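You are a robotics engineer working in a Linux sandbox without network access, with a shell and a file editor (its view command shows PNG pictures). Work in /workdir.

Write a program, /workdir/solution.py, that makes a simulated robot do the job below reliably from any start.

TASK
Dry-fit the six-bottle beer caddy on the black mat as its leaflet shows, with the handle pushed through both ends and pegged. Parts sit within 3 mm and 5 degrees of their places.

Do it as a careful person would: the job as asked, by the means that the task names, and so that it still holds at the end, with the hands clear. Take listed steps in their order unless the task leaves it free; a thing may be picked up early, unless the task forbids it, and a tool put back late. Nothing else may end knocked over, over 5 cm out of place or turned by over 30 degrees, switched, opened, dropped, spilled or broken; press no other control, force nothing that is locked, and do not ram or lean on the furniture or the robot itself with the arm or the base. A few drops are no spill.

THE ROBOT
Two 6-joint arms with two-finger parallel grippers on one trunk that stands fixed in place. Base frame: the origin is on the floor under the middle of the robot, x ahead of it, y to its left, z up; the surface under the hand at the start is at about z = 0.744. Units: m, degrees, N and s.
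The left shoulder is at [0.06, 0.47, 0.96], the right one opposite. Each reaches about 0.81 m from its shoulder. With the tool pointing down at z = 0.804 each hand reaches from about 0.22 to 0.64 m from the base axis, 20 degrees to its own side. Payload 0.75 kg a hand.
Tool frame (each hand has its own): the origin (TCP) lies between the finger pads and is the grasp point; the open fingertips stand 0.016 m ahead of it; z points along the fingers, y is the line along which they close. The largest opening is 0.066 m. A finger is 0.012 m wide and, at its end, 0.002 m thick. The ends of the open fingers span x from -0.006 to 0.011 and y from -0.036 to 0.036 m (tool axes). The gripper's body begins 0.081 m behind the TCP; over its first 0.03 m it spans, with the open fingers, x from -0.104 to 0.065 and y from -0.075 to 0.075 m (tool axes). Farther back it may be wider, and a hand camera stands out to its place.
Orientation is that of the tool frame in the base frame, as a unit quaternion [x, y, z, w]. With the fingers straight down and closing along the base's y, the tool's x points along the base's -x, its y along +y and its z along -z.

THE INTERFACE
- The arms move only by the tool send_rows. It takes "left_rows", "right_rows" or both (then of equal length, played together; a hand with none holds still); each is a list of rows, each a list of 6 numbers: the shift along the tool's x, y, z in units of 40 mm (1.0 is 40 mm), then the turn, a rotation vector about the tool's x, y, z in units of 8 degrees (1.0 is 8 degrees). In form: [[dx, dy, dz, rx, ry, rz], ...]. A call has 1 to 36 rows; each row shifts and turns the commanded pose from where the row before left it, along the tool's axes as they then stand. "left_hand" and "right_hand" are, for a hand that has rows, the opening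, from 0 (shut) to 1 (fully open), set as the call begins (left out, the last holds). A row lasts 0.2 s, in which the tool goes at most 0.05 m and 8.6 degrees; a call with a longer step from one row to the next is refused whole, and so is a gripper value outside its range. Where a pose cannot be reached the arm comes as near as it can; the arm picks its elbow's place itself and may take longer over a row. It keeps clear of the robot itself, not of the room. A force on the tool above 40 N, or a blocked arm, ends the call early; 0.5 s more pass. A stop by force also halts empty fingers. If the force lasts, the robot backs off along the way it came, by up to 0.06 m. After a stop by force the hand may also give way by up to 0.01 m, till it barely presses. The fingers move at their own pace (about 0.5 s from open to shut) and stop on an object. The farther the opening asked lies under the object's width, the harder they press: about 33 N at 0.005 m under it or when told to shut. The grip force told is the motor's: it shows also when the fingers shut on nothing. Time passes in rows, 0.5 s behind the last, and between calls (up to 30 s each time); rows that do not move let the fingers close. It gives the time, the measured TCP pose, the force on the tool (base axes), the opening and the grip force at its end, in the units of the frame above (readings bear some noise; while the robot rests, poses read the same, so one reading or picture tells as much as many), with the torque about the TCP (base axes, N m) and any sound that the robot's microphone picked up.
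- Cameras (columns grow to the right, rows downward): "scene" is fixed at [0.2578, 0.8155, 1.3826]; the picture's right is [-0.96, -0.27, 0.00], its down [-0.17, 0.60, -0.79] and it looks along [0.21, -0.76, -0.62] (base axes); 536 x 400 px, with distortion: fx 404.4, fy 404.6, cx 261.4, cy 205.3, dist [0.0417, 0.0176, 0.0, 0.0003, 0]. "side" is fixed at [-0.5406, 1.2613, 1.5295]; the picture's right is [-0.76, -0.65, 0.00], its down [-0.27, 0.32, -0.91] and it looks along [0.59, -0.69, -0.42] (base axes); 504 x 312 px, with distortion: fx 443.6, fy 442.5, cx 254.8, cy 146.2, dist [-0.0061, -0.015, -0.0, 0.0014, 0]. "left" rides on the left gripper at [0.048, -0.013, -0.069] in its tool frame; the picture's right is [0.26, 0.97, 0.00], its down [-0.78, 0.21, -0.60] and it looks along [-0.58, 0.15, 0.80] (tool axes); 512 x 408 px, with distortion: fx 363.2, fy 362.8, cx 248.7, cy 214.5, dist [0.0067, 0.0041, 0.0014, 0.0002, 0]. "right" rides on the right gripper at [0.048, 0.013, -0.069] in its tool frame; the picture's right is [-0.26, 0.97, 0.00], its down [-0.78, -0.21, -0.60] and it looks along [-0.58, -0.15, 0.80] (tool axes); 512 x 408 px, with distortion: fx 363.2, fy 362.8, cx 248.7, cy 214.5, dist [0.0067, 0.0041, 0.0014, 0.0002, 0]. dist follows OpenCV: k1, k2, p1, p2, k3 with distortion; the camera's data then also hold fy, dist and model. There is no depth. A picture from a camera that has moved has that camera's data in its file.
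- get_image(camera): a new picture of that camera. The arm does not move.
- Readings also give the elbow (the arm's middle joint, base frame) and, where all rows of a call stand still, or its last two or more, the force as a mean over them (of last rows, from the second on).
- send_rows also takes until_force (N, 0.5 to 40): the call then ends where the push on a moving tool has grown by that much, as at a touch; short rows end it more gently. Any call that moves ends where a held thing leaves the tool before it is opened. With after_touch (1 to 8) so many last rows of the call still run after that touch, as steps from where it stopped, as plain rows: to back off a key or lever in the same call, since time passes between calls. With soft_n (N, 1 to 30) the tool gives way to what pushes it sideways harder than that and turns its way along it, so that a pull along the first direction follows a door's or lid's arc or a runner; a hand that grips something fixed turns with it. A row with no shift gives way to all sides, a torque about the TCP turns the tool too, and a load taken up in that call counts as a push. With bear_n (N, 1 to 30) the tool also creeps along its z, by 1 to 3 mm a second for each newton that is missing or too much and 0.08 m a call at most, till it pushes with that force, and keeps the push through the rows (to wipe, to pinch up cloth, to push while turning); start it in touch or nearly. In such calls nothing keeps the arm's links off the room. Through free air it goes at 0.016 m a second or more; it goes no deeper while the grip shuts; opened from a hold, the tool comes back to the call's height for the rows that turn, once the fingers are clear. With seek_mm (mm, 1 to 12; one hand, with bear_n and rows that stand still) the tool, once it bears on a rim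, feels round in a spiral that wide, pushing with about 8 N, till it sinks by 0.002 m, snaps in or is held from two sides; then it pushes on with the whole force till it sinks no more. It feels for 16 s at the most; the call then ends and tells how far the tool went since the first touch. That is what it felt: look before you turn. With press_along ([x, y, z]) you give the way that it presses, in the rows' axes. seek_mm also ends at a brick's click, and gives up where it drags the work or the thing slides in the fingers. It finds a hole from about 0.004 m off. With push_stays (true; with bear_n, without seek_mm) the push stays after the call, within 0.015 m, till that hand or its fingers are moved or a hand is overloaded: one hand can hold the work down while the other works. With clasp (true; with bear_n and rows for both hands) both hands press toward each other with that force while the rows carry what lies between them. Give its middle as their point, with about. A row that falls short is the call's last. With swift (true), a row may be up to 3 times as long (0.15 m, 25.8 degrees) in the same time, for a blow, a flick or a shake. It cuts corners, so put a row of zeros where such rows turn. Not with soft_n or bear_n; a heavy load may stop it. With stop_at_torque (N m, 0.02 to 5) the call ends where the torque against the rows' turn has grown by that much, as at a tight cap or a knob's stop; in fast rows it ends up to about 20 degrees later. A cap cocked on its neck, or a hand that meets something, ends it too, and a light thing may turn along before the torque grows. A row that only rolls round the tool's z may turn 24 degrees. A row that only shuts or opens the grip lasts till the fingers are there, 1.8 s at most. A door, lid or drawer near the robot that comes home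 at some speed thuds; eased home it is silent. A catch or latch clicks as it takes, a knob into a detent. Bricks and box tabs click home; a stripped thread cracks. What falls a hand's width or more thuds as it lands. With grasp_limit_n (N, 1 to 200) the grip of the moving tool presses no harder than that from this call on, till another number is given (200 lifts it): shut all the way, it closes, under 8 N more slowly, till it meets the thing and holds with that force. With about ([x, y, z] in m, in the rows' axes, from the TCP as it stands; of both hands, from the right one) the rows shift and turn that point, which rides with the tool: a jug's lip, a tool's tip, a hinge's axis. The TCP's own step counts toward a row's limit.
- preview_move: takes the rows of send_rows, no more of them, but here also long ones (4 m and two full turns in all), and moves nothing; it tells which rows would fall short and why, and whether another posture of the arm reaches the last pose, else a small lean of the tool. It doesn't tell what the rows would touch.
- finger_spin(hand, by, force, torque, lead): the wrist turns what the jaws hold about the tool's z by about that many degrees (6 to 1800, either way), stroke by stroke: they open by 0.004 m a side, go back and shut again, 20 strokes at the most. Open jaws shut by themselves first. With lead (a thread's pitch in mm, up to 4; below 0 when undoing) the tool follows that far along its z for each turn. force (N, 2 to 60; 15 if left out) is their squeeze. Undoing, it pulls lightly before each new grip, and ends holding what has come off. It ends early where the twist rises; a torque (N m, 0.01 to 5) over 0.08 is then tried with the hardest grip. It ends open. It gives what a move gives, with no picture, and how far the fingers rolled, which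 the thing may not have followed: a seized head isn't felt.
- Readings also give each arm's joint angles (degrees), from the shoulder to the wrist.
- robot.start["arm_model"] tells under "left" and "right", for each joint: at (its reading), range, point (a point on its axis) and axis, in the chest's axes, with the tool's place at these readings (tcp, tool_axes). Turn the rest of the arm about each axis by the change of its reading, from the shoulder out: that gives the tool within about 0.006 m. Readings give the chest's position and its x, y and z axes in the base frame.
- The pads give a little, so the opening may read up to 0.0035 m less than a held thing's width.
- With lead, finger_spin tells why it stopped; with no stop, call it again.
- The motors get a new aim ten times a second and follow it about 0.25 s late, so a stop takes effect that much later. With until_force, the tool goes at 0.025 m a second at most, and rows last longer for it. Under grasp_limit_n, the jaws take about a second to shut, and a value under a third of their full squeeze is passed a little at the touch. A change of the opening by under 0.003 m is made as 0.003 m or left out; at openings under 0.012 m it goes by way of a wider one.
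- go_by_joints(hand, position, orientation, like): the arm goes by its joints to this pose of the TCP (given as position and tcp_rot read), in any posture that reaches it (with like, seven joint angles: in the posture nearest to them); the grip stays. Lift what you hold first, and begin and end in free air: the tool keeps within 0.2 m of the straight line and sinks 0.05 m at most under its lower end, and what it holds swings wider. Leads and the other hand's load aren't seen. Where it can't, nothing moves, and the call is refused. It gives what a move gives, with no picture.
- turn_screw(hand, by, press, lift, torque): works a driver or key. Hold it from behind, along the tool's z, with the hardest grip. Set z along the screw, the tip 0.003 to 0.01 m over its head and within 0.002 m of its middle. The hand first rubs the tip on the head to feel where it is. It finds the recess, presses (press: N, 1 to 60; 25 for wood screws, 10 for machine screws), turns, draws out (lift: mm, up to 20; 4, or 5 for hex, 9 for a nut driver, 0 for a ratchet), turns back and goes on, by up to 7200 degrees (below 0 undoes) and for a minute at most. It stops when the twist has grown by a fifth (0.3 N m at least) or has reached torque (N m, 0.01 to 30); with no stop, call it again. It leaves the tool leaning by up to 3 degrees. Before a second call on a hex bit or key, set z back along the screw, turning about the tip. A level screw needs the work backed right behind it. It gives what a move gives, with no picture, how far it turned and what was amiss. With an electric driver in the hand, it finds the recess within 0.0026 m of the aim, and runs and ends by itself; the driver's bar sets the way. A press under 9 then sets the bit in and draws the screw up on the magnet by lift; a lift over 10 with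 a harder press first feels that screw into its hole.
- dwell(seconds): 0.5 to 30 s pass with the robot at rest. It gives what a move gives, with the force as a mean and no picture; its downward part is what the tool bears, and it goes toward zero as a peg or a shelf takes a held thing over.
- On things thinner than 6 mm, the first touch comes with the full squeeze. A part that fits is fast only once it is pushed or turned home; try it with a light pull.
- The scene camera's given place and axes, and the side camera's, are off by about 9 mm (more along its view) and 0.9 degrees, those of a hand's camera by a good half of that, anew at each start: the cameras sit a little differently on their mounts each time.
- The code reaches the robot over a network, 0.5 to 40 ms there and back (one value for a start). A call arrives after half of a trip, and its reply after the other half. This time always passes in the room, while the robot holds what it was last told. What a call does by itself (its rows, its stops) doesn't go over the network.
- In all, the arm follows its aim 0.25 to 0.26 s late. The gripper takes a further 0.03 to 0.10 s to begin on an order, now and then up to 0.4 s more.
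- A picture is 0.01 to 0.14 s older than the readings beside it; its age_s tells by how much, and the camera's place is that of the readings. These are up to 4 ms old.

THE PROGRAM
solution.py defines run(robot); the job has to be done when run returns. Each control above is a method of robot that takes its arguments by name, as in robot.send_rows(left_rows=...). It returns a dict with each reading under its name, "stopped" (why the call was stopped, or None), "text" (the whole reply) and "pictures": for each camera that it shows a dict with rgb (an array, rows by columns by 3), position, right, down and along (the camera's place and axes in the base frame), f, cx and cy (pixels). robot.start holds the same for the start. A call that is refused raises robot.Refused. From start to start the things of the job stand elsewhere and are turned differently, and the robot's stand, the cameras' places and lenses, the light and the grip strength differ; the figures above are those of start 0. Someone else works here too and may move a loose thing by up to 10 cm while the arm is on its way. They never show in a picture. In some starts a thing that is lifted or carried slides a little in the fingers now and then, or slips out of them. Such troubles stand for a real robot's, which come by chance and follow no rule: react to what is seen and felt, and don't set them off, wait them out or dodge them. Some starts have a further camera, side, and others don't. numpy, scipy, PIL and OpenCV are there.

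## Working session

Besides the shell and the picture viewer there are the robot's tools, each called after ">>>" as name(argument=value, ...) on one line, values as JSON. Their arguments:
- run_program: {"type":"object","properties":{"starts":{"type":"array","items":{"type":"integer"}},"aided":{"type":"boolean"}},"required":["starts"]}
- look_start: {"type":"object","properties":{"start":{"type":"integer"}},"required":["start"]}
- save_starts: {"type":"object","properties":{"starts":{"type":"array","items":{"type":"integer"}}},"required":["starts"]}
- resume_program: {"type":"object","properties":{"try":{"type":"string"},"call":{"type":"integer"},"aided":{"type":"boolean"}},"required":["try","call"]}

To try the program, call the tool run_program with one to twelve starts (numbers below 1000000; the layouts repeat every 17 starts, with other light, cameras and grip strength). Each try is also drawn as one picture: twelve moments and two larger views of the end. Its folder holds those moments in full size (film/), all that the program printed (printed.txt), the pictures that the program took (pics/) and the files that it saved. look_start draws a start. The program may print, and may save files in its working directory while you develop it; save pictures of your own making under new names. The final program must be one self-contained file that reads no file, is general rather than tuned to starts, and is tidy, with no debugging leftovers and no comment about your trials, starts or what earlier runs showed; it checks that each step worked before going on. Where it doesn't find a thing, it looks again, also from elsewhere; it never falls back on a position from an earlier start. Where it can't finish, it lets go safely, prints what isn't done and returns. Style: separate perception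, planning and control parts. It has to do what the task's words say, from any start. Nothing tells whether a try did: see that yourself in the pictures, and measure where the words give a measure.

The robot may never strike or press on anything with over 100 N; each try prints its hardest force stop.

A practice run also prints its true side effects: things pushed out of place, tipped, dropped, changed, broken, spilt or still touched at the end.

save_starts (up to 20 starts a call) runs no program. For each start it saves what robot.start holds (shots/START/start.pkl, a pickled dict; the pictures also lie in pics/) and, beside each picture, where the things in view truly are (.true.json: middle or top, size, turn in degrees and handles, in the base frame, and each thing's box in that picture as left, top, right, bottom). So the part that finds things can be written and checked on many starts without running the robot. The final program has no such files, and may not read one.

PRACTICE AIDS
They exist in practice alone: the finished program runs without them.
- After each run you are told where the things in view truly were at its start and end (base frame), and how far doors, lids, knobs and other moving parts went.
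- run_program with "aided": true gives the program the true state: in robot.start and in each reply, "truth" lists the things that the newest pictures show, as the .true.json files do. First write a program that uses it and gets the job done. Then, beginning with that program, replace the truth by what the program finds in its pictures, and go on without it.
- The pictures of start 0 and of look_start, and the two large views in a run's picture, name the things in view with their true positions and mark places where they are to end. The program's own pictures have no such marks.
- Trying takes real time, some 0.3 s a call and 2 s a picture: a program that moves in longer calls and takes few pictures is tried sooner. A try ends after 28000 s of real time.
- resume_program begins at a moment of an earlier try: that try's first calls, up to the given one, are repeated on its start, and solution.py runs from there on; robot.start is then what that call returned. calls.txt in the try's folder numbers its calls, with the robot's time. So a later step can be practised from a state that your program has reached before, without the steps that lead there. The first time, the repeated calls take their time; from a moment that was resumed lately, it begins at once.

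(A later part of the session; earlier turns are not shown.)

>>> run_program(starts=[2])

```text
start 2: the program ran to its end; ended at 19 s after 15 calls; force stops 1, the hardest at 40 N; side effects: none; picture: runs/009_start2/film.png
truly, at the start (base frame, m): caddy floor middle [0.552, -0.002, 0.751], turned -90.0 degrees; end panel middle [0.505, -0.332, 0.874], turned 0.0 degrees; pale slat middle [0.419, 0.395, 0.763], turned 0.0 degrees; red slat middle [0.419, 0.227, 0.763], turned 0.0 degrees; pale slat middle [0.419, 0.311, 0.763], turned 0.0 degrees; top rail middle [0.35, -0.002, 0.757], turned -90.0 degrees; short divider middle [0.505, -0.207, 0.781], turned 0.0 degrees; handle peg middle [0.466, 0.426, 0.766], turned 120.0 degrees; end panel middle [0.505, -0.395, 0.874], turned 0.0 degrees; pale slat middle [0.419, 0.353, 0.763], turned 0.0 degrees; red slat middle [0.419, 0.185, 0.763], turned 0.0 degrees; pale slat middle [0.419, 0.269, 0.763], turned 0.0 degrees; top rail middle [0.413, -0.002, 0.757], turned -88.0 degrees; short divider middle [0.505, -0.267, 0.781], turned 0.0 degrees; handle peg middle [0.676, 0.163, 0.766], turned -28.0 degrees; long divider middle [0.335, -0.292, 0.786], turned -90.0 degrees
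truly, at the end (base frame, m): caddy floor middle [0.55, 0.001, 0.751], turned -92.0 degrees; end panel middle [0.505, -0.332, 0.874], turned 0.0 degrees; pale slat middle [0.419, 0.395, 0.763], turned 0.0 degrees; red slat middle [0.419, 0.227, 0.763], turned 0.0 degrees; pale slat middle [0.419, 0.311, 0.763], turned 0.0 degrees; top rail middle [0.35, -0.002, 0.757], turned -90.0 degrees; short divider middle [0.505, -0.207, 0.781], turned 0.0 degrees; handle peg middle [0.466, 0.426, 0.766], turned 120.0 degrees; end panel middle [0.505, -0.395, 0.874], turned 0.0 degrees; pale slat middle [0.419, 0.353, 0.763], turned 0.0 degrees; red slat middle [0.419, 0.185, 0.763], turned 0.0 degrees; pale slat middle [0.419, 0.269, 0.763], turned 0.0 degrees; top rail middle [0.413, -0.002, 0.757], turned -88.0 degrees; short divider middle [0.505, -0.267, 0.781], turned 0.0 degrees; handle peg middle [0.676, 0.163, 0.766], turned -28.0 degrees; long divider middle [0.335, -0.292, 0.786], turned -90.0 degrees
Traceback (most recent call last):
  File "solution.py", line 2381, in run
    for h in ('right','left'): Handling(C,W.floor,None,[]).drag(W.hands[h],W.mat.pose@shift(x=-.001)@frame(rz(-3.8*DEG))@ON_MAT)
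                               ~~~~~~~~~~~~~~~~~~~~~~~~~~~~~~~~^^^^^^^^^^^^^^^^^^^^^^^^^^^^^^^^^^^^^^^^^^^^^^^^^^^^^^^^^^^^^^^^^
  File "solution.py", line 2303, in g
    try: r=f(self,*a,**k)
           ~^^^^^^^^^^^^^
  File "solution.py", line 2240, in drag
    self.leave(hand, hold.width)
    ~~~~~~~~~~^^^^^^^^^^^^^^^^^^
  File "solution.py", line 2151, in leave
    self.crew.drives[hand].grip(opening)
    ~~~~~~~~~~~~~~~~~~~~~~~~~~~^^^^^^^^^
  File "solution.py", line 2303, in g
    try: r=f(self,*a,**k)
           ~^^^^^^^^^^^^^
  File "solution.py", line 2015, in grip
    self.send([self.aim], opening, **options)
    ~~~~~~~~~^^^^^^^^^^^^^^^^^^^^^^^^^^^^^^^^
  File "solution.py", line 2303, in g
    try: r=f(self,*a,**k)
           ~^^^^^^^^^^^^^
  File "solution.py", line 1959, in send
    raise Trouble(f"the {self.hand.name} arm was stopped: {reply['stopped']}")
<run_path>.Trouble: the right arm was stopped: stopped in row 1 (right hand): the force on the tool passed its limit at 40 N (the readings are from after the stop); the commanded pose is now the measured one
calls 15 wait 9 total 10
```

```bash
cd /workdir; ls; wc -l src/*.py dev/*.py; tail -40 runs/009_start2/log.txt
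```

```text
build.py
dev
grid.py
mont.py
pics
runs
shots
solution.py
src
start0
up.py
v
   123 src/a_math.py
   233 src/b_shape.py
   112 src/bb_robot.py
   124 src/bc_kit.py
   175 src/c_view.py
   281 src/d_belief.py
   204 src/e_track.py
   138 src/g_space.py
   164 src/h_fit.py
   242 src/i_grip.py
    82 src/j_look.py
   137 src/k_drive.py
    63 src/l_crew.py
   197 src/m_work.py
    10 dev/an2.py
     7 dev/an2b.py
    34 dev/an3.py
    11 dev/an4.py
     7 dev/an5.py
    55 dev/ba.py
    39 dev/ba2.py
     5 dev/ba2g.py
    41 dev/ba3.py
    22 dev/bafix.py
    77 dev/base0.py
     9 dev/ed.py
    44 dev/ex1.py
    29 dev/ex2.py
    18 dev/ex3.py
    42 dev/ex4.py
    20 dev/ex5.py
    27 dev/fing.py
    38 dev/fing2.py
    38 dev/fing3.py
    27 dev/fing4.py
    46 dev/fing5.py
    17 dev/fing6.py
    17 dev/hand0.py
    44 dev/kin.py
    27 dev/lib.py
    32 dev/params.py
    23 dev/rect.py
    30 dev/rect0.py
    12 dev/t1.py
    18 dev/t2.py
     4 dev/t3.py
    15 dev/t4.py
    26 dev/t5.py
    22 dev/t6.py
    90 dev/trace.py
  3298 total
   0     1 drag right
   0     1   take floor0 right c[125.   0.  -3.] tilt 38 head -1 q[ 43.  50.  78. -50.  34.  82.] cost 165.3
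   2     2     travel -> 2 corners q[ 48.  36.  90. -48.  38.  83.] right err [-2.6 -0.9 -0.7] 0.4 lead [ 0.01 -0.04 -0.51 -0.1  -0.17 -0.05] F [2. 2. 5.] w 66.1
   3     3     look -> right floor0 1456/0.75 short_divider0 157/0.77
   4     3     glide -> right err [-0.6  1.7  0.9] 0.4 lead [-0.4  -0.06 -1.04  0.18 -0.14 -0.25] F [-9. -8.  6.] w 42.2
   5     4     look -> right floor0 1591/0.76
   6     5     glide -> right err [1.4 4.6 6.9] 1.2 lead [-0.53  0.49 -0.93  0.43  0.28 -0.82] F [-9. -6. 11.] w 42.2
   6     5     settle [ 5.5 -4.9  4.5  0.9  0.7 -0.5]
   8     6     settle -> (False, array([ 5.4, -4.8,  4.5,  0.9,  0.7, -0.5]))
   9     6     grip -> right  lead [-0.47  0.51 -0.08  0.54  0.16 -0.49] F [ 1.  2. 11.] w 13.3
   9     6   take -> [-5.1  0.  -2.4 -0.  -0.8  0. ]
  10     7   glide -> right err [ 1.3 -1.6 -4.7] 0.4 lead [ 0.23 -2.12  0.   -0.05  0.27  0.1 ] F [14. 12. -9.] w 13.7
  14    10   glide -> right err [-0.9 -1.6 -0.1] 0.8 lead [ 0.51  0.25 -0.22 -0.62 -0.77  0.44] F [-9. -8. 12.] w 13.7
  15    10   TEXT ['stops so far: 1, the hardest at 40 N', 'stopped in row 1 (right hand): the force on the tool passed its limit at 40 N (the readings are from after the stop); the commanded pose is now the measured one'] stopped in row 1 (right hand): the force on the tool passed its limit at 40 N (the readings are from after the stop); the commanded pose is now the measured one
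  15    10   send TROUBLE the right arm was stopped: stopped in row 1 (right hand): the force on the tool passed its limit at 40 N (the readings are from after the stop); the commanded pose is now the measured one
  15    10   grip TROUBLE the right arm was stopped: stopped in row 1 (right hand): the force on the tool passed its limit at 40 N (the readings are from after the stop); the commanded pose is now the measured one
  15    10   drag TROUBLE the right arm was stopped: stopped in row 1 (right hand): the force on the tool passed its limit at 40 N (the readings are from after the stop); the commanded pose is now the measured one
```

```bash
cd /workdir; cat src/a_math.py src/b_shape.py src/bb_robot.py
```

```text
import time
from contextlib import contextmanager

import cv2
import numpy as np
from scipy.spatial import cKDTree
from scipy.spatial.transform import Rotation

MM = 0.001
DEG = np.pi / 180
HANDS = ("left", "right")
EX, EY, EZ = np.eye(3)


# ---------------------------------------------------------------- rigid motions

def rot(vector):
    return cv2.Rodrigues(np.asarray(vector, float))[0]


def rotvec(matrix):
    return Rotation.from_matrix(matrix[..., :3, :3]).as_rotvec()


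def spin(axis, angles):
    """Turns about one of the three axes."""
    i, j = (axis + 1) % 3, (axis + 2) % 3
    out = np.zeros(np.shape(angles) + (3, 3))
    out[..., axis, axis] = 1
    out[..., i, i] = out[..., j, j] = np.cos(angles)
    out[..., j, i] = np.sin(angles)
    out[..., i, j] = -out[..., j, i]
    return out


def rx(angles):
    return spin(0, angles)


def ry(angles):
    return spin(1, angles)


def rz(angles):
    return spin(2, angles)


def frame(turn=np.eye(3), place=(0, 0, 0)):
    pose = np.zeros(np.broadcast_shapes(np.shape(turn)[:-2], np.shape(place)[:-1]) + (4, 4))
    pose[..., :3, :3], pose[..., :3, 3], pose[..., 3, 3] = turn, place, 1
    return pose


def shift(x=0.0, y=0.0, z=0.0):
    return frame(place=(x, y, z))


def inv(pose):
    back = np.swapaxes(pose[..., :3, :3], -1, -2)
    return frame(back, -(back @ pose[..., :3, 3:])[..., 0])


def apply(pose, points):
    return np.asarray(points) @ pose[:3, :3].T + pose[:3, 3]


def local(pose, points):
    return (np.asarray(points) - pose[:3, 3]) @ pose[:3, :3]


def unit(v):
    v = np.asarray(v, float)
    return v / np.maximum(np.linalg.norm(v, axis=-1, keepdims=True), 1e-12)


def norm(v):
    return np.linalg.norm(v, axis=-1)


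def skew(v):
    return np.array([[0, -v[2], v[1]], [v[2], 0, -v[0]], [-v[1], v[0], 0]])


def twist(step):
    """The pose of a small step (shift, rotation vector)."""
    return frame(rot(step[3:]), step[:3])


def gap(a, b):
    """The step (shift, rotation vector), in a's axes, that leads from pose a to pose b."""
    d = inv(a) @ b
    return np.r_[d[:3, 3], rotvec(d)]


def blend(a, b, share):
    return a @ twist(gap(a, b) * share)


def about(point, turn):
    """The motion that turns space about a point."""
    return frame(turn, point - turn @ point)


def adjoint(pose):
    """Carries a small step from the axes of a pose into those of its parent."""
    out = np.zeros((6, 6))
    out[:3, :3] = out[3:, 3:] = pose[:3, :3]
    out[:3, 3:] = skew(pose[:3, 3]) @ pose[:3, :3]
    return out


def moved(poses, offset):
    """Poses shifted by an offset in their parent's axes."""
    return frame(place=offset) @ poses


def grid(*values):
    """Every combination of the values, as one flat array for each."""
    return [column.ravel() for column in np.meshgrid(*values, indexing="ij")]


def heading(pose):
    return np.arctan2(pose[1, 0], pose[0, 0])


# ---------------------------------------------------------------- solids

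class Prism:
    """A flat outline with holes (mm), drawn out along the third of the named axes."""

    def __init__(self, axes, outline, low, high, holes=()):
        self.axes = np.eye(3)[["xyz".index(a) for a in axes]]
        self.low, self.high = low * MM, high * MM
        self.loops = []
        for k, loop in enumerate([outline, *holes]):
            loop = np.array(loop, float) * MM
            ahead = np.roll(loop, -1, 0)
            area = np.sum(loop[:, 0] * ahead[:, 1] - loop[:, 1] * ahead[:, 0])
            self.loops.append(loop if (area > 0) == (k == 0) else loop[::-1])
        self.a = np.vstack(self.loops)
        self.d = np.vstack([np.roll(loop, -1, 0) - loop for loop in self.loops])

    def covers(self, uv):
        rel = uv[:, None] - self.a
        spans = (rel[..., 1] >= 0) != (rel[..., 1] >= self.d[:, 1])
        side = self.d[:, 0] * rel[..., 1] - self.d[:, 1] * rel[..., 0]
        return np.sum(spans & ((side > 0) == (self.d[:, 1] > 0)), 1) % 2 == 1

    def distance(self, points):
        p = points @ self.axes.T
        rel = p[:, None, :2] - self.a
        along = np.clip(np.sum(rel * self.d, 2) / np.sum(self.d ** 2, 1), 0, 1)
        flat = np.sqrt(np.sum((rel - along[..., None] * self.d) ** 2, 2).min(1))
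        flat[self.covers(p[:, :2])] *= -1
        high = np.maximum(self.low - p[:, 2], p[:, 2] - self.high)
        outside = np.hypot(np.maximum(flat, 0), np.maximum(high, 0))
        return outside + np.minimum(np.maximum(flat, high), 0)

    def entry(self, eye, points):
        """How far (0 to 1) each ray from the eye to a point gets before it enters; inf if never."""
        o, ray = self.axes @ eye, (points - eye) @ self.axes.T
        rise = np.where(np.abs(ray[:, 2]) < 1e-12, 1e-12, ray[:, 2])
        t0, t1 = (self.low - o[2]) / rise, (self.high - o[2]) / rise
        t0, t1 = np.maximum(np.minimum(t0, t1), 0), np.minimum(np.maximum(t0, t1), 1)
        rel = self.a - o[:2]
        den = ray[:, :1] * self.d[:, 1] - ray[:, 1:2] * self.d[:, 0]
        den = np.where(np.abs(den) < 1e-15, 1e-15, den)
        t = (rel[:, 0] * self.d[:, 1] - rel[:, 1] * self.d[:, 0]) / den
        s = (rel[:, 0] * ray[:, 1:2] - rel[:, 1] * ray[:, :1]) / den
        wall = np.where((s >= 0) & (s <= 1) & (t >= t0[:, None]) & (t <= t1[:, None]), t, np.inf).min(1)
        lid = (t0 < t1) & self.covers(o[:2] + t0[:, None] * ray[:, :2])
        return np.where(lid, t0, wall)

    def edges(self):
        """Rows of start, end and the two faces' normals."""
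        rows = []
        for loop in self.loops:
            step = np.roll(loop, -1, 0) - loop
            out = np.c_[unit(np.c_[step[:, 1], -step[:, 0]]), np.zeros(len(loop))]
            for k, (p, d) in enumerate(zip(loop, step)):
                rows.append([[*p, self.low], [*(p + d), self.low], out[k], -EZ])
                rows.append([[*p, self.high], [*(p + d), self.high], out[k], EZ])
                rows.append([[*p, self.low], [*p, self.high], out[k], out[k - 1]])
        return np.array(rows) @ self.axes


class Taper:
    """The convex solid between two flat outlines (mm) that have equally many corners."""

    def __init__(self, first, second):
        self.corners = np.array([*first, *second], float) * MM
        n = len(first)
        self.faces = [[k, (k + 1) % n, n + (k + 1) % n, n + k] for k in range(n)]
        self.faces += [list(range(n)), list(range(n, 2 * n))]
        middles = np.array([self.corners[face].mean(0) for face in self.faces])
        normals = np.array([np.linalg.svd(self.corners[face] - middle)[2][2]
                            for face, middle in zip(self.faces, middles)])
        self.normals = normals * np.sign(np.sum(normals * (middles - self.corners.mean(0)), 1))[:, None]
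        self.offsets = np.sum(self.normals * middles, 1)

    def distance(self, points):
        return np.max(points @ self.normals.T - self.offsets, 1)

    def entry(self, eye, points):
        rate = (points - eye) @ self.normals.T
        t = (self.offsets - self.normals @ eye) / np.where(np.abs(rate) < 1e-12, 1e-12, rate)
        enters = np.max(np.where(rate < 0, t, 0), 1)
        return np.where(enters < np.min(np.where(rate < 0, 1, t), 1), enters, np.inf)

    def edges(self):
        n, c, out = len(self.corners) // 2, self.corners, self.normals
        return np.array([row for k in range(n) for row in (
            [c[k], c[(k + 1) % n], out[k], out[n]], [c[n + k], c[n + (k + 1) % n], out[k], out[n + 1]],
            [c[k], c[n + k], out[k], out[k - 1]])])


class Boxes:
    """A set of boxes; their poses may have leading axes, for many placings at once."""

    def __init__(self, poses, halves):
        self.poses, self.halves = poses, halves

    @staticmethod
    def spanning(*bounds):
        """Upright boxes, each from its bounds (x0, x1, y0, y1, z0, z1) in mm."""
        bounds = np.array(bounds, float).reshape(-1, 3, 2) * MM
        return Boxes(np.array([shift(*middle) for middle in bounds.mean(2)]), np.ptp(bounds, axis=2) / 2)

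    @staticmethod
    def around(prism):
        corners = prism.edges()[:, :2] / MM
        return Boxes.spanning(np.c_[corners.min((0, 1)), corners.max((0, 1))].ravel())

    @staticmethod
    def join(sets):
        lead = np.broadcast_shapes(*[s.poses.shape[:-3] for s in sets])
        return Boxes(np.concatenate([np.broadcast_to(s.poses, lead + s.poses.shape[-3:]) for s in sets], -3),
                     np.vstack([s.halves for s in sets]))

    def at(self, poses):
        return Boxes(np.asarray(poses)[..., None, :, :] @ self.poses, self.halves)

    def grown(self, margin):
        return Boxes(self.poses, self.halves + margin)

    def bounds(self, margin=0.0):
        extent = np.einsum("...ij,...j->...i", np.abs(self.poses[..., :3, :3]), self.halves) + margin
        return self.poses[..., :3, 3] - extent, self.poses[..., :3, 3] + extent

    def clearance(self, other, enough):
        """For each placing, the least gap to the other boxes (negative in overlap), up to enough."""
        lead = np.broadcast_shapes(self.poses.shape[:-3], other.poses.shape[:-3])
        a, b = (np.broadcast_to(s.poses, lead + s.poses.shape[-3:]).reshape(-1, *s.poses.shape[-3:])
                for s in (self, other))
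        a0, a1, b0, b1 = (np.broadcast_to(side, lead + side.shape[-2:]).reshape(-1, *side.shape[-2:])
                          for side in (*self.bounds(enough), *other.bounds()))
        out = np.full(len(a), float(enough))
        for first in range(0, len(a), 400):
            rows = slice(first, first + 400)
            n, j = np.nonzero(np.all((a0[rows].min(1)[:, None] < b1[rows]) & (a1[rows].max(1)[:, None] > b0[rows]), 2))
            n += first
            pair, i = np.nonzero(np.all((a0[n] < b1[n, j][:, None]) & (a1[n] > b0[n, j][:, None]), 2))
            n, j = n[pair], j[pair]
            np.minimum.at(out, n, self.separation(a[n, i], self.halves[i], b[n, j], other.halves[j], enough))
        return out.reshape(lead)

    @staticmethod
    def separation(a, half_a, b, half_b, enough):
        """The widest gap along the fifteen axes that can part two boxes."""
        turn = a[:, :3, :3].transpose(0, 2, 1) @ b[:, :3, :3]
        step = np.einsum("nji,nj->ni", a[:, :3, :3], b[:, :3, 3] - a[:, :3, 3])
        size = np.abs(turn)
        out = np.maximum((np.abs(step) - half_a - np.einsum("nij,nj->ni", size, half_b)).max(1, initial=-1),
                         (np.abs(np.einsum("ni,nij->nj", step, turn)) - half_b
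                          - np.einsum("ni,nij->nj", half_a, size)).max(1, initial=-1))
        near = out < enough
        turn, step, size, half_a, half_b = (v[near] for v in (turn, step, size, half_a, half_b))
        i, j = [1, 2, 0], [2, 0, 1]
        apart = (np.abs(step[:, j, None] * turn[:, i] - step[:, i, None] * turn[:, j])
                 - half_a[:, i, None] * size[:, j] - half_a[:, j, None] * size[:, i]
                 - half_b[:, None, i] * size[:, :, j] - half_b[:, None, j] * size[:, :, i])
        length = np.sqrt(np.maximum(1 - turn ** 2, 1e-9))
        out[near] = np.maximum(out[near], np.where(length > 0.05, apart / length, -1).max((1, 2), initial=-1))
        return out

    def entry(self, eye, points):
        """How far (0 to 1) each ray from the eye to a point gets before it enters a box; inf if never."""
        turns = self.poses[:, :3, :3]
        start = np.einsum("kji,kj->ki", turns, eye - self.poses[:, :3, 3])[:, None]
        ray = (points - eye) @ turns
        ray = np.where(np.abs(ray) < 1e-12, 1e-12, ray)
        t0, t1 = (-self.halves[:, None] - start) / ray, (self.halves[:, None] - start) / ray
        enters = np.minimum(t0, t1).max(2)
        return np.where((enters > 0) & (enters < np.minimum(np.maximum(t0, t1).min(2), 1)), enters, np.inf).min(0)


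class Shape:
    """A solid made of prisms, with the edges that a camera may see of it."""

    def __init__(self, prisms, marks=(), rounded=False, boxes=None):
        self.prisms = prisms
        self.boxes = boxes or Boxes.join([Boxes.around(p) for p in prisms])
        edges = np.vstack([p.edges() for p in prisms])
        self.low, self.high = edges[:, :2].min((0, 1)), edges[:, :2].max((0, 1))
        self.middle, self.radius = (self.low + self.high) / 2, norm(self.high - self.low) / 2
        if len(prisms) > 1:
            edges = edges[self.creased(edges)]
        self.edges = np.vstack([edges, *marks])
        bend = np.sum(self.edges[:, 2] * self.edges[:, 3], 1)
        self.soft = (bend > (0.6 if rounded else 0.85)) & (np.arange(len(bend)) < len(edges))

    def creased(self, edges):
        """Tells true edges from the seams between prisms."""
        across = np.cross(unit(edges[:, 1] - edges[:, 0]), edges[:, 2])
        angle = (np.arange(72) + 0.5)[:, None, None] * 5 * DEG
        ring = edges[:, :2].mean(1) + 2e-5 * (np.cos(angle) * edges[:, 2] + np.sin(angle) * across)
        filled = np.sum(self.distance(ring.reshape(-1, 3)).reshape(72, -1) < 0, 0)
        return (filled != 36) & (filled != 72)

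    def distance(self, points):
        return np.min([p.distance(points) for p in self.prisms], 0)

    def entry(self, eye, points):
        ray = points - eye
        ray = np.where(np.abs(ray) < 1e-12, 1e-12, ray)
        t0, t1 = (self.low - eye) / ray, (self.high - eye) / ray
        near = np.maximum(np.minimum(t0, t1).max(1), 0) <= np.minimum(np.maximum(t0, t1).min(1), 1)
        out = np.full(len(points), np.inf)
        if near.any():
            out[near] = np.min([p.entry(eye, points[near]) for p in self.prisms], 0)
        return out


def mirrored(half):
    """An outline from its right half."""
    return [*half, *[(-u, v) for u, v in half[::-1] if u != 0]]


def oblong(u0, u1, v0, v1):
    return [(u0, v0), (u1, v0), (u1, v1), (u0, v1)]


def block(x0, x1, y0, y1, z0, z1):
    return Prism("xyz", oblong(x0, x1, y0, y1), z0, z1)


def circle(u, v, radius, corners=16):
    angle = np.arange(corners) * 2 * np.pi / corners
    return np.c_[u + radius * np.cos(angle), v + radius * np.sin(angle)]


def ring_mark(x, y, z, radius):
    """The rim of a bore in a level face, as edges."""
    rim = np.c_[circle(x, y, radius / 0.985, 12), np.full(12, z)] * MM
    up = np.tile(EZ * np.sign(z), (12, 1))
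    return np.stack([rim, np.roll(rim, -1, 0), up, up], 1)


# ---------------------------------------------------------------- the robot

FULL_OPEN = 66 * MM
PAD = np.array([3.5, 0, 11]) * MM  # the middle of the patch with which the fingers hold, in the tool's axes
FINGER_ROOTS = {side: Boxes.spanning((-30, 28, *sorted([side * 4, side * 27]), -72, -36)) for side in (1, -1)}


def finger_shape(side):
    """One finger, with the inner edge of its tip at y = 0."""
    def flanks(z):
        return -1.3 - 0.38 * (16 - z), 8.55 + 0.185 * (16 - z)

    def faces(x, z):
        return side * 0.1085 * (16 - z), side * (1.15 + 0.438 * (16 - z) + 0.18 * (x - 3.2))

    def section(x0, x1, z):
        return [(x, faces(x, z)[k], z) for x, k in ((x0, 0), (x1, 0), (x1, 1), (x0, 1))]

    apex, root = -1.6, -36
    (a0, b0), (a1, b1), (a2, b2) = flanks(16), flanks(apex), flanks(root)
    levels = [16, 11, 5, -3, -17, root]
    slices = [(*flanks(z0), *sorted([faces(0, z1)[0], faces(flanks(z0)[1], z0)[1]]), z0, z1)
              for z1, z0 in zip(levels, levels[1:])]
    shape = Shape([Taper(section(a0, b0, 16), section(a1, b1, apex)),
                   Taper(section(a1, 2, apex), section(a2, a2 + 2 - a1, root)),
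                   Taper(section(2, b1, apex), section(b2 + 2 - b1, b2, root))],
                  boxes=Boxes.join([Boxes.spanning(*slices), FINGER_ROOTS[side]]))
    z = shape.edges[:, :2, 2]
    outer = (np.ptp(z, axis=1) > MM) | (z[:, 0] > 0.01)
    shape.edges, shape.soft = shape.edges[outer], shape.soft[outer]
    return shape


FINGERS = {side: finger_shape(side) for side in (1, -1)}


class Linkage:
    """The geometry of one arm. Joint angles are six numbers, or rows of them."""

    UPPER, FOREARM, HAND = np.array([0.0595, 0, 0.3]), 0.3, 0.1997
    LIMITS = np.array([[-110, 110], [-95, 68], [20, 165], [-168, 168], [14, 121], [-168, 168]]) * DEG
    LINKS = [Boxes.spanning((-30, 30, -50, 50, -30, 310), (0, 85, -55, 55, 270, 330)),
             Boxes.spanning((-30, 30, -50, 50, -25, 90), (-30, 30, -32, 32, 90, 200), (-30, 30, -42, 42, 200, 320)),
             Boxes.spanning((-30, 55, -36, 36, -20, 45))]

    def __init__(self, name):
        side = 1 if name == "left" else -1
        self.shoulder = np.array([0.06, 0.47 * side, 0.96])
        self.signs = np.array([-side, 1, 1, -side, 1, -side], float)
        self.palm = Boxes.spanning((-30, 30, -75, 75, -102, -72), (-27, 27, -36, 36, -160, -102),
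                                   (25, 66, *sorted([-side * 1, -side * 25]), -95, -67),
                                   (-105, -57, -23, 23, -137, -81), (-60, -25, -20, 20, -150, -100))

    def frames(self, q):
        """The poses of the upper arm, the forearm, the wrist and the tool."""
        q = np.moveaxis(q * self.signs, -1, 0)
        upper = rz(q[0]) @ ry(q[1])
        elbow = self.shoulder + upper @ self.UPPER
        fore = upper @ ry(q[2])
        middle = elbow + fore[..., 2] * self.FOREARM
        wrist = fore @ rz(q[3]) @ ry(q[4])
        return (frame(upper, self.shoulder), frame(fore, elbow), frame(wrist, middle),
                frame(wrist @ rz(q[5]), middle + wrist[..., 2] * self.HAND))

    def tool(self, q):
        return self.frames(q)[3]

    def screws(self, q):
        """What a turn of each joint does to the tool: columns of shift and turn about the base's origin."""
        upper, fore, wrist, _ = self.frames(q)
        axes = np.array([EZ, upper[:3, 1], fore[:3, 1], fore[:3, 2], wrist[:3, 1], wrist[:3, 2]]) * self.signs[:, None]
        points = np.array([link[:3, 3] for link in (upper, upper, fore, wrist, wrist, wrist)])
        return np.vstack([np.cross(points, axes).T, axes.T])

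    def loads(self, q):
        """The torques that the arm's weight puts on its joints."""
        upper, fore, wrist, tool = self.frames(q)
        masses = [(2, 0.79, apply(upper, [0.02, 0, 0.2])), (3, 0.73, apply(fore, [0, 0, 0.185])),
                  (5, 0.12, apply(wrist, [0, 0, 0.045])), (6, 0.84, apply(tool, [-0.012, 0, -0.105]))]
        screws = self.screws(q)
        return sum(-9.81 * mass * (np.arange(6) < borne) * (np.r_[EZ, np.cross(point, EZ)] @ screws)
                   for borne, mass, point in masses)

    def joints(self, tools):
        """The joint angles for tool poses, with the elbow up; out of reach, those of the stretched arm."""
        wrist = tools[..., :3, 3] - tools[..., :3, 2] * self.HAND - self.shoulder
        upper, kink = norm(self.UPPER), np.arctan2(self.UPPER[0], self.UPPER[2])
        bend = np.arccos(np.clip((norm(wrist) ** 2 - upper ** 2 - self.FOREARM ** 2) / (2 * upper * self.FOREARM), -1, 1))
        swing = np.arctan2(wrist[..., 1], wrist[..., 0])
        lean = (np.arctan2(norm(wrist[..., :2]), wrist[..., 2])
                - np.arctan2(self.FOREARM * np.sin(bend), upper + self.FOREARM * np.cos(bend)))
        rest = np.swapaxes(rz(swing) @ ry(lean + bend), -1, -2) @ tools[..., :3, :3]
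        return np.stack([swing, lean - kink, bend + kink, np.arctan2(rest[..., 1, 2], rest[..., 0, 2]),
                         np.arccos(np.clip(rest[..., 2, 2], -1, 1)),
                         np.arctan2(rest[..., 2, 1], -rest[..., 2, 0])], -1) * self.signs

    def leeway(self, q):
        """How far the joints are from the nearest of their limits; negative beyond."""
        return np.minimum(q - self.LIMITS[:, 0], self.LIMITS[:, 1] - q).min(-1)

    def hand(self, opening):
        """The gripper's boxes, in the tool's axes."""
        return Boxes.join([self.palm.grown(2 * MM), *[FINGERS[side].boxes.at(shift(y=side * opening / 2)) for side in FINGERS]])

    def links(self, q):
        return Boxes.join([boxes.at(pose) for boxes, pose in zip(self.LINKS, self.frames(q))])


TRUNK = Boxes.spanning((-300, 188, -620, 620, 700, 836), (-260, -140, -60, 60, 836, 1700), (-200, 40, -110, 110, 1450, 1700),
                       (-30, 150, 380, 560, 836, 915), (-30, 150, -560, -380, 836, 915))
```

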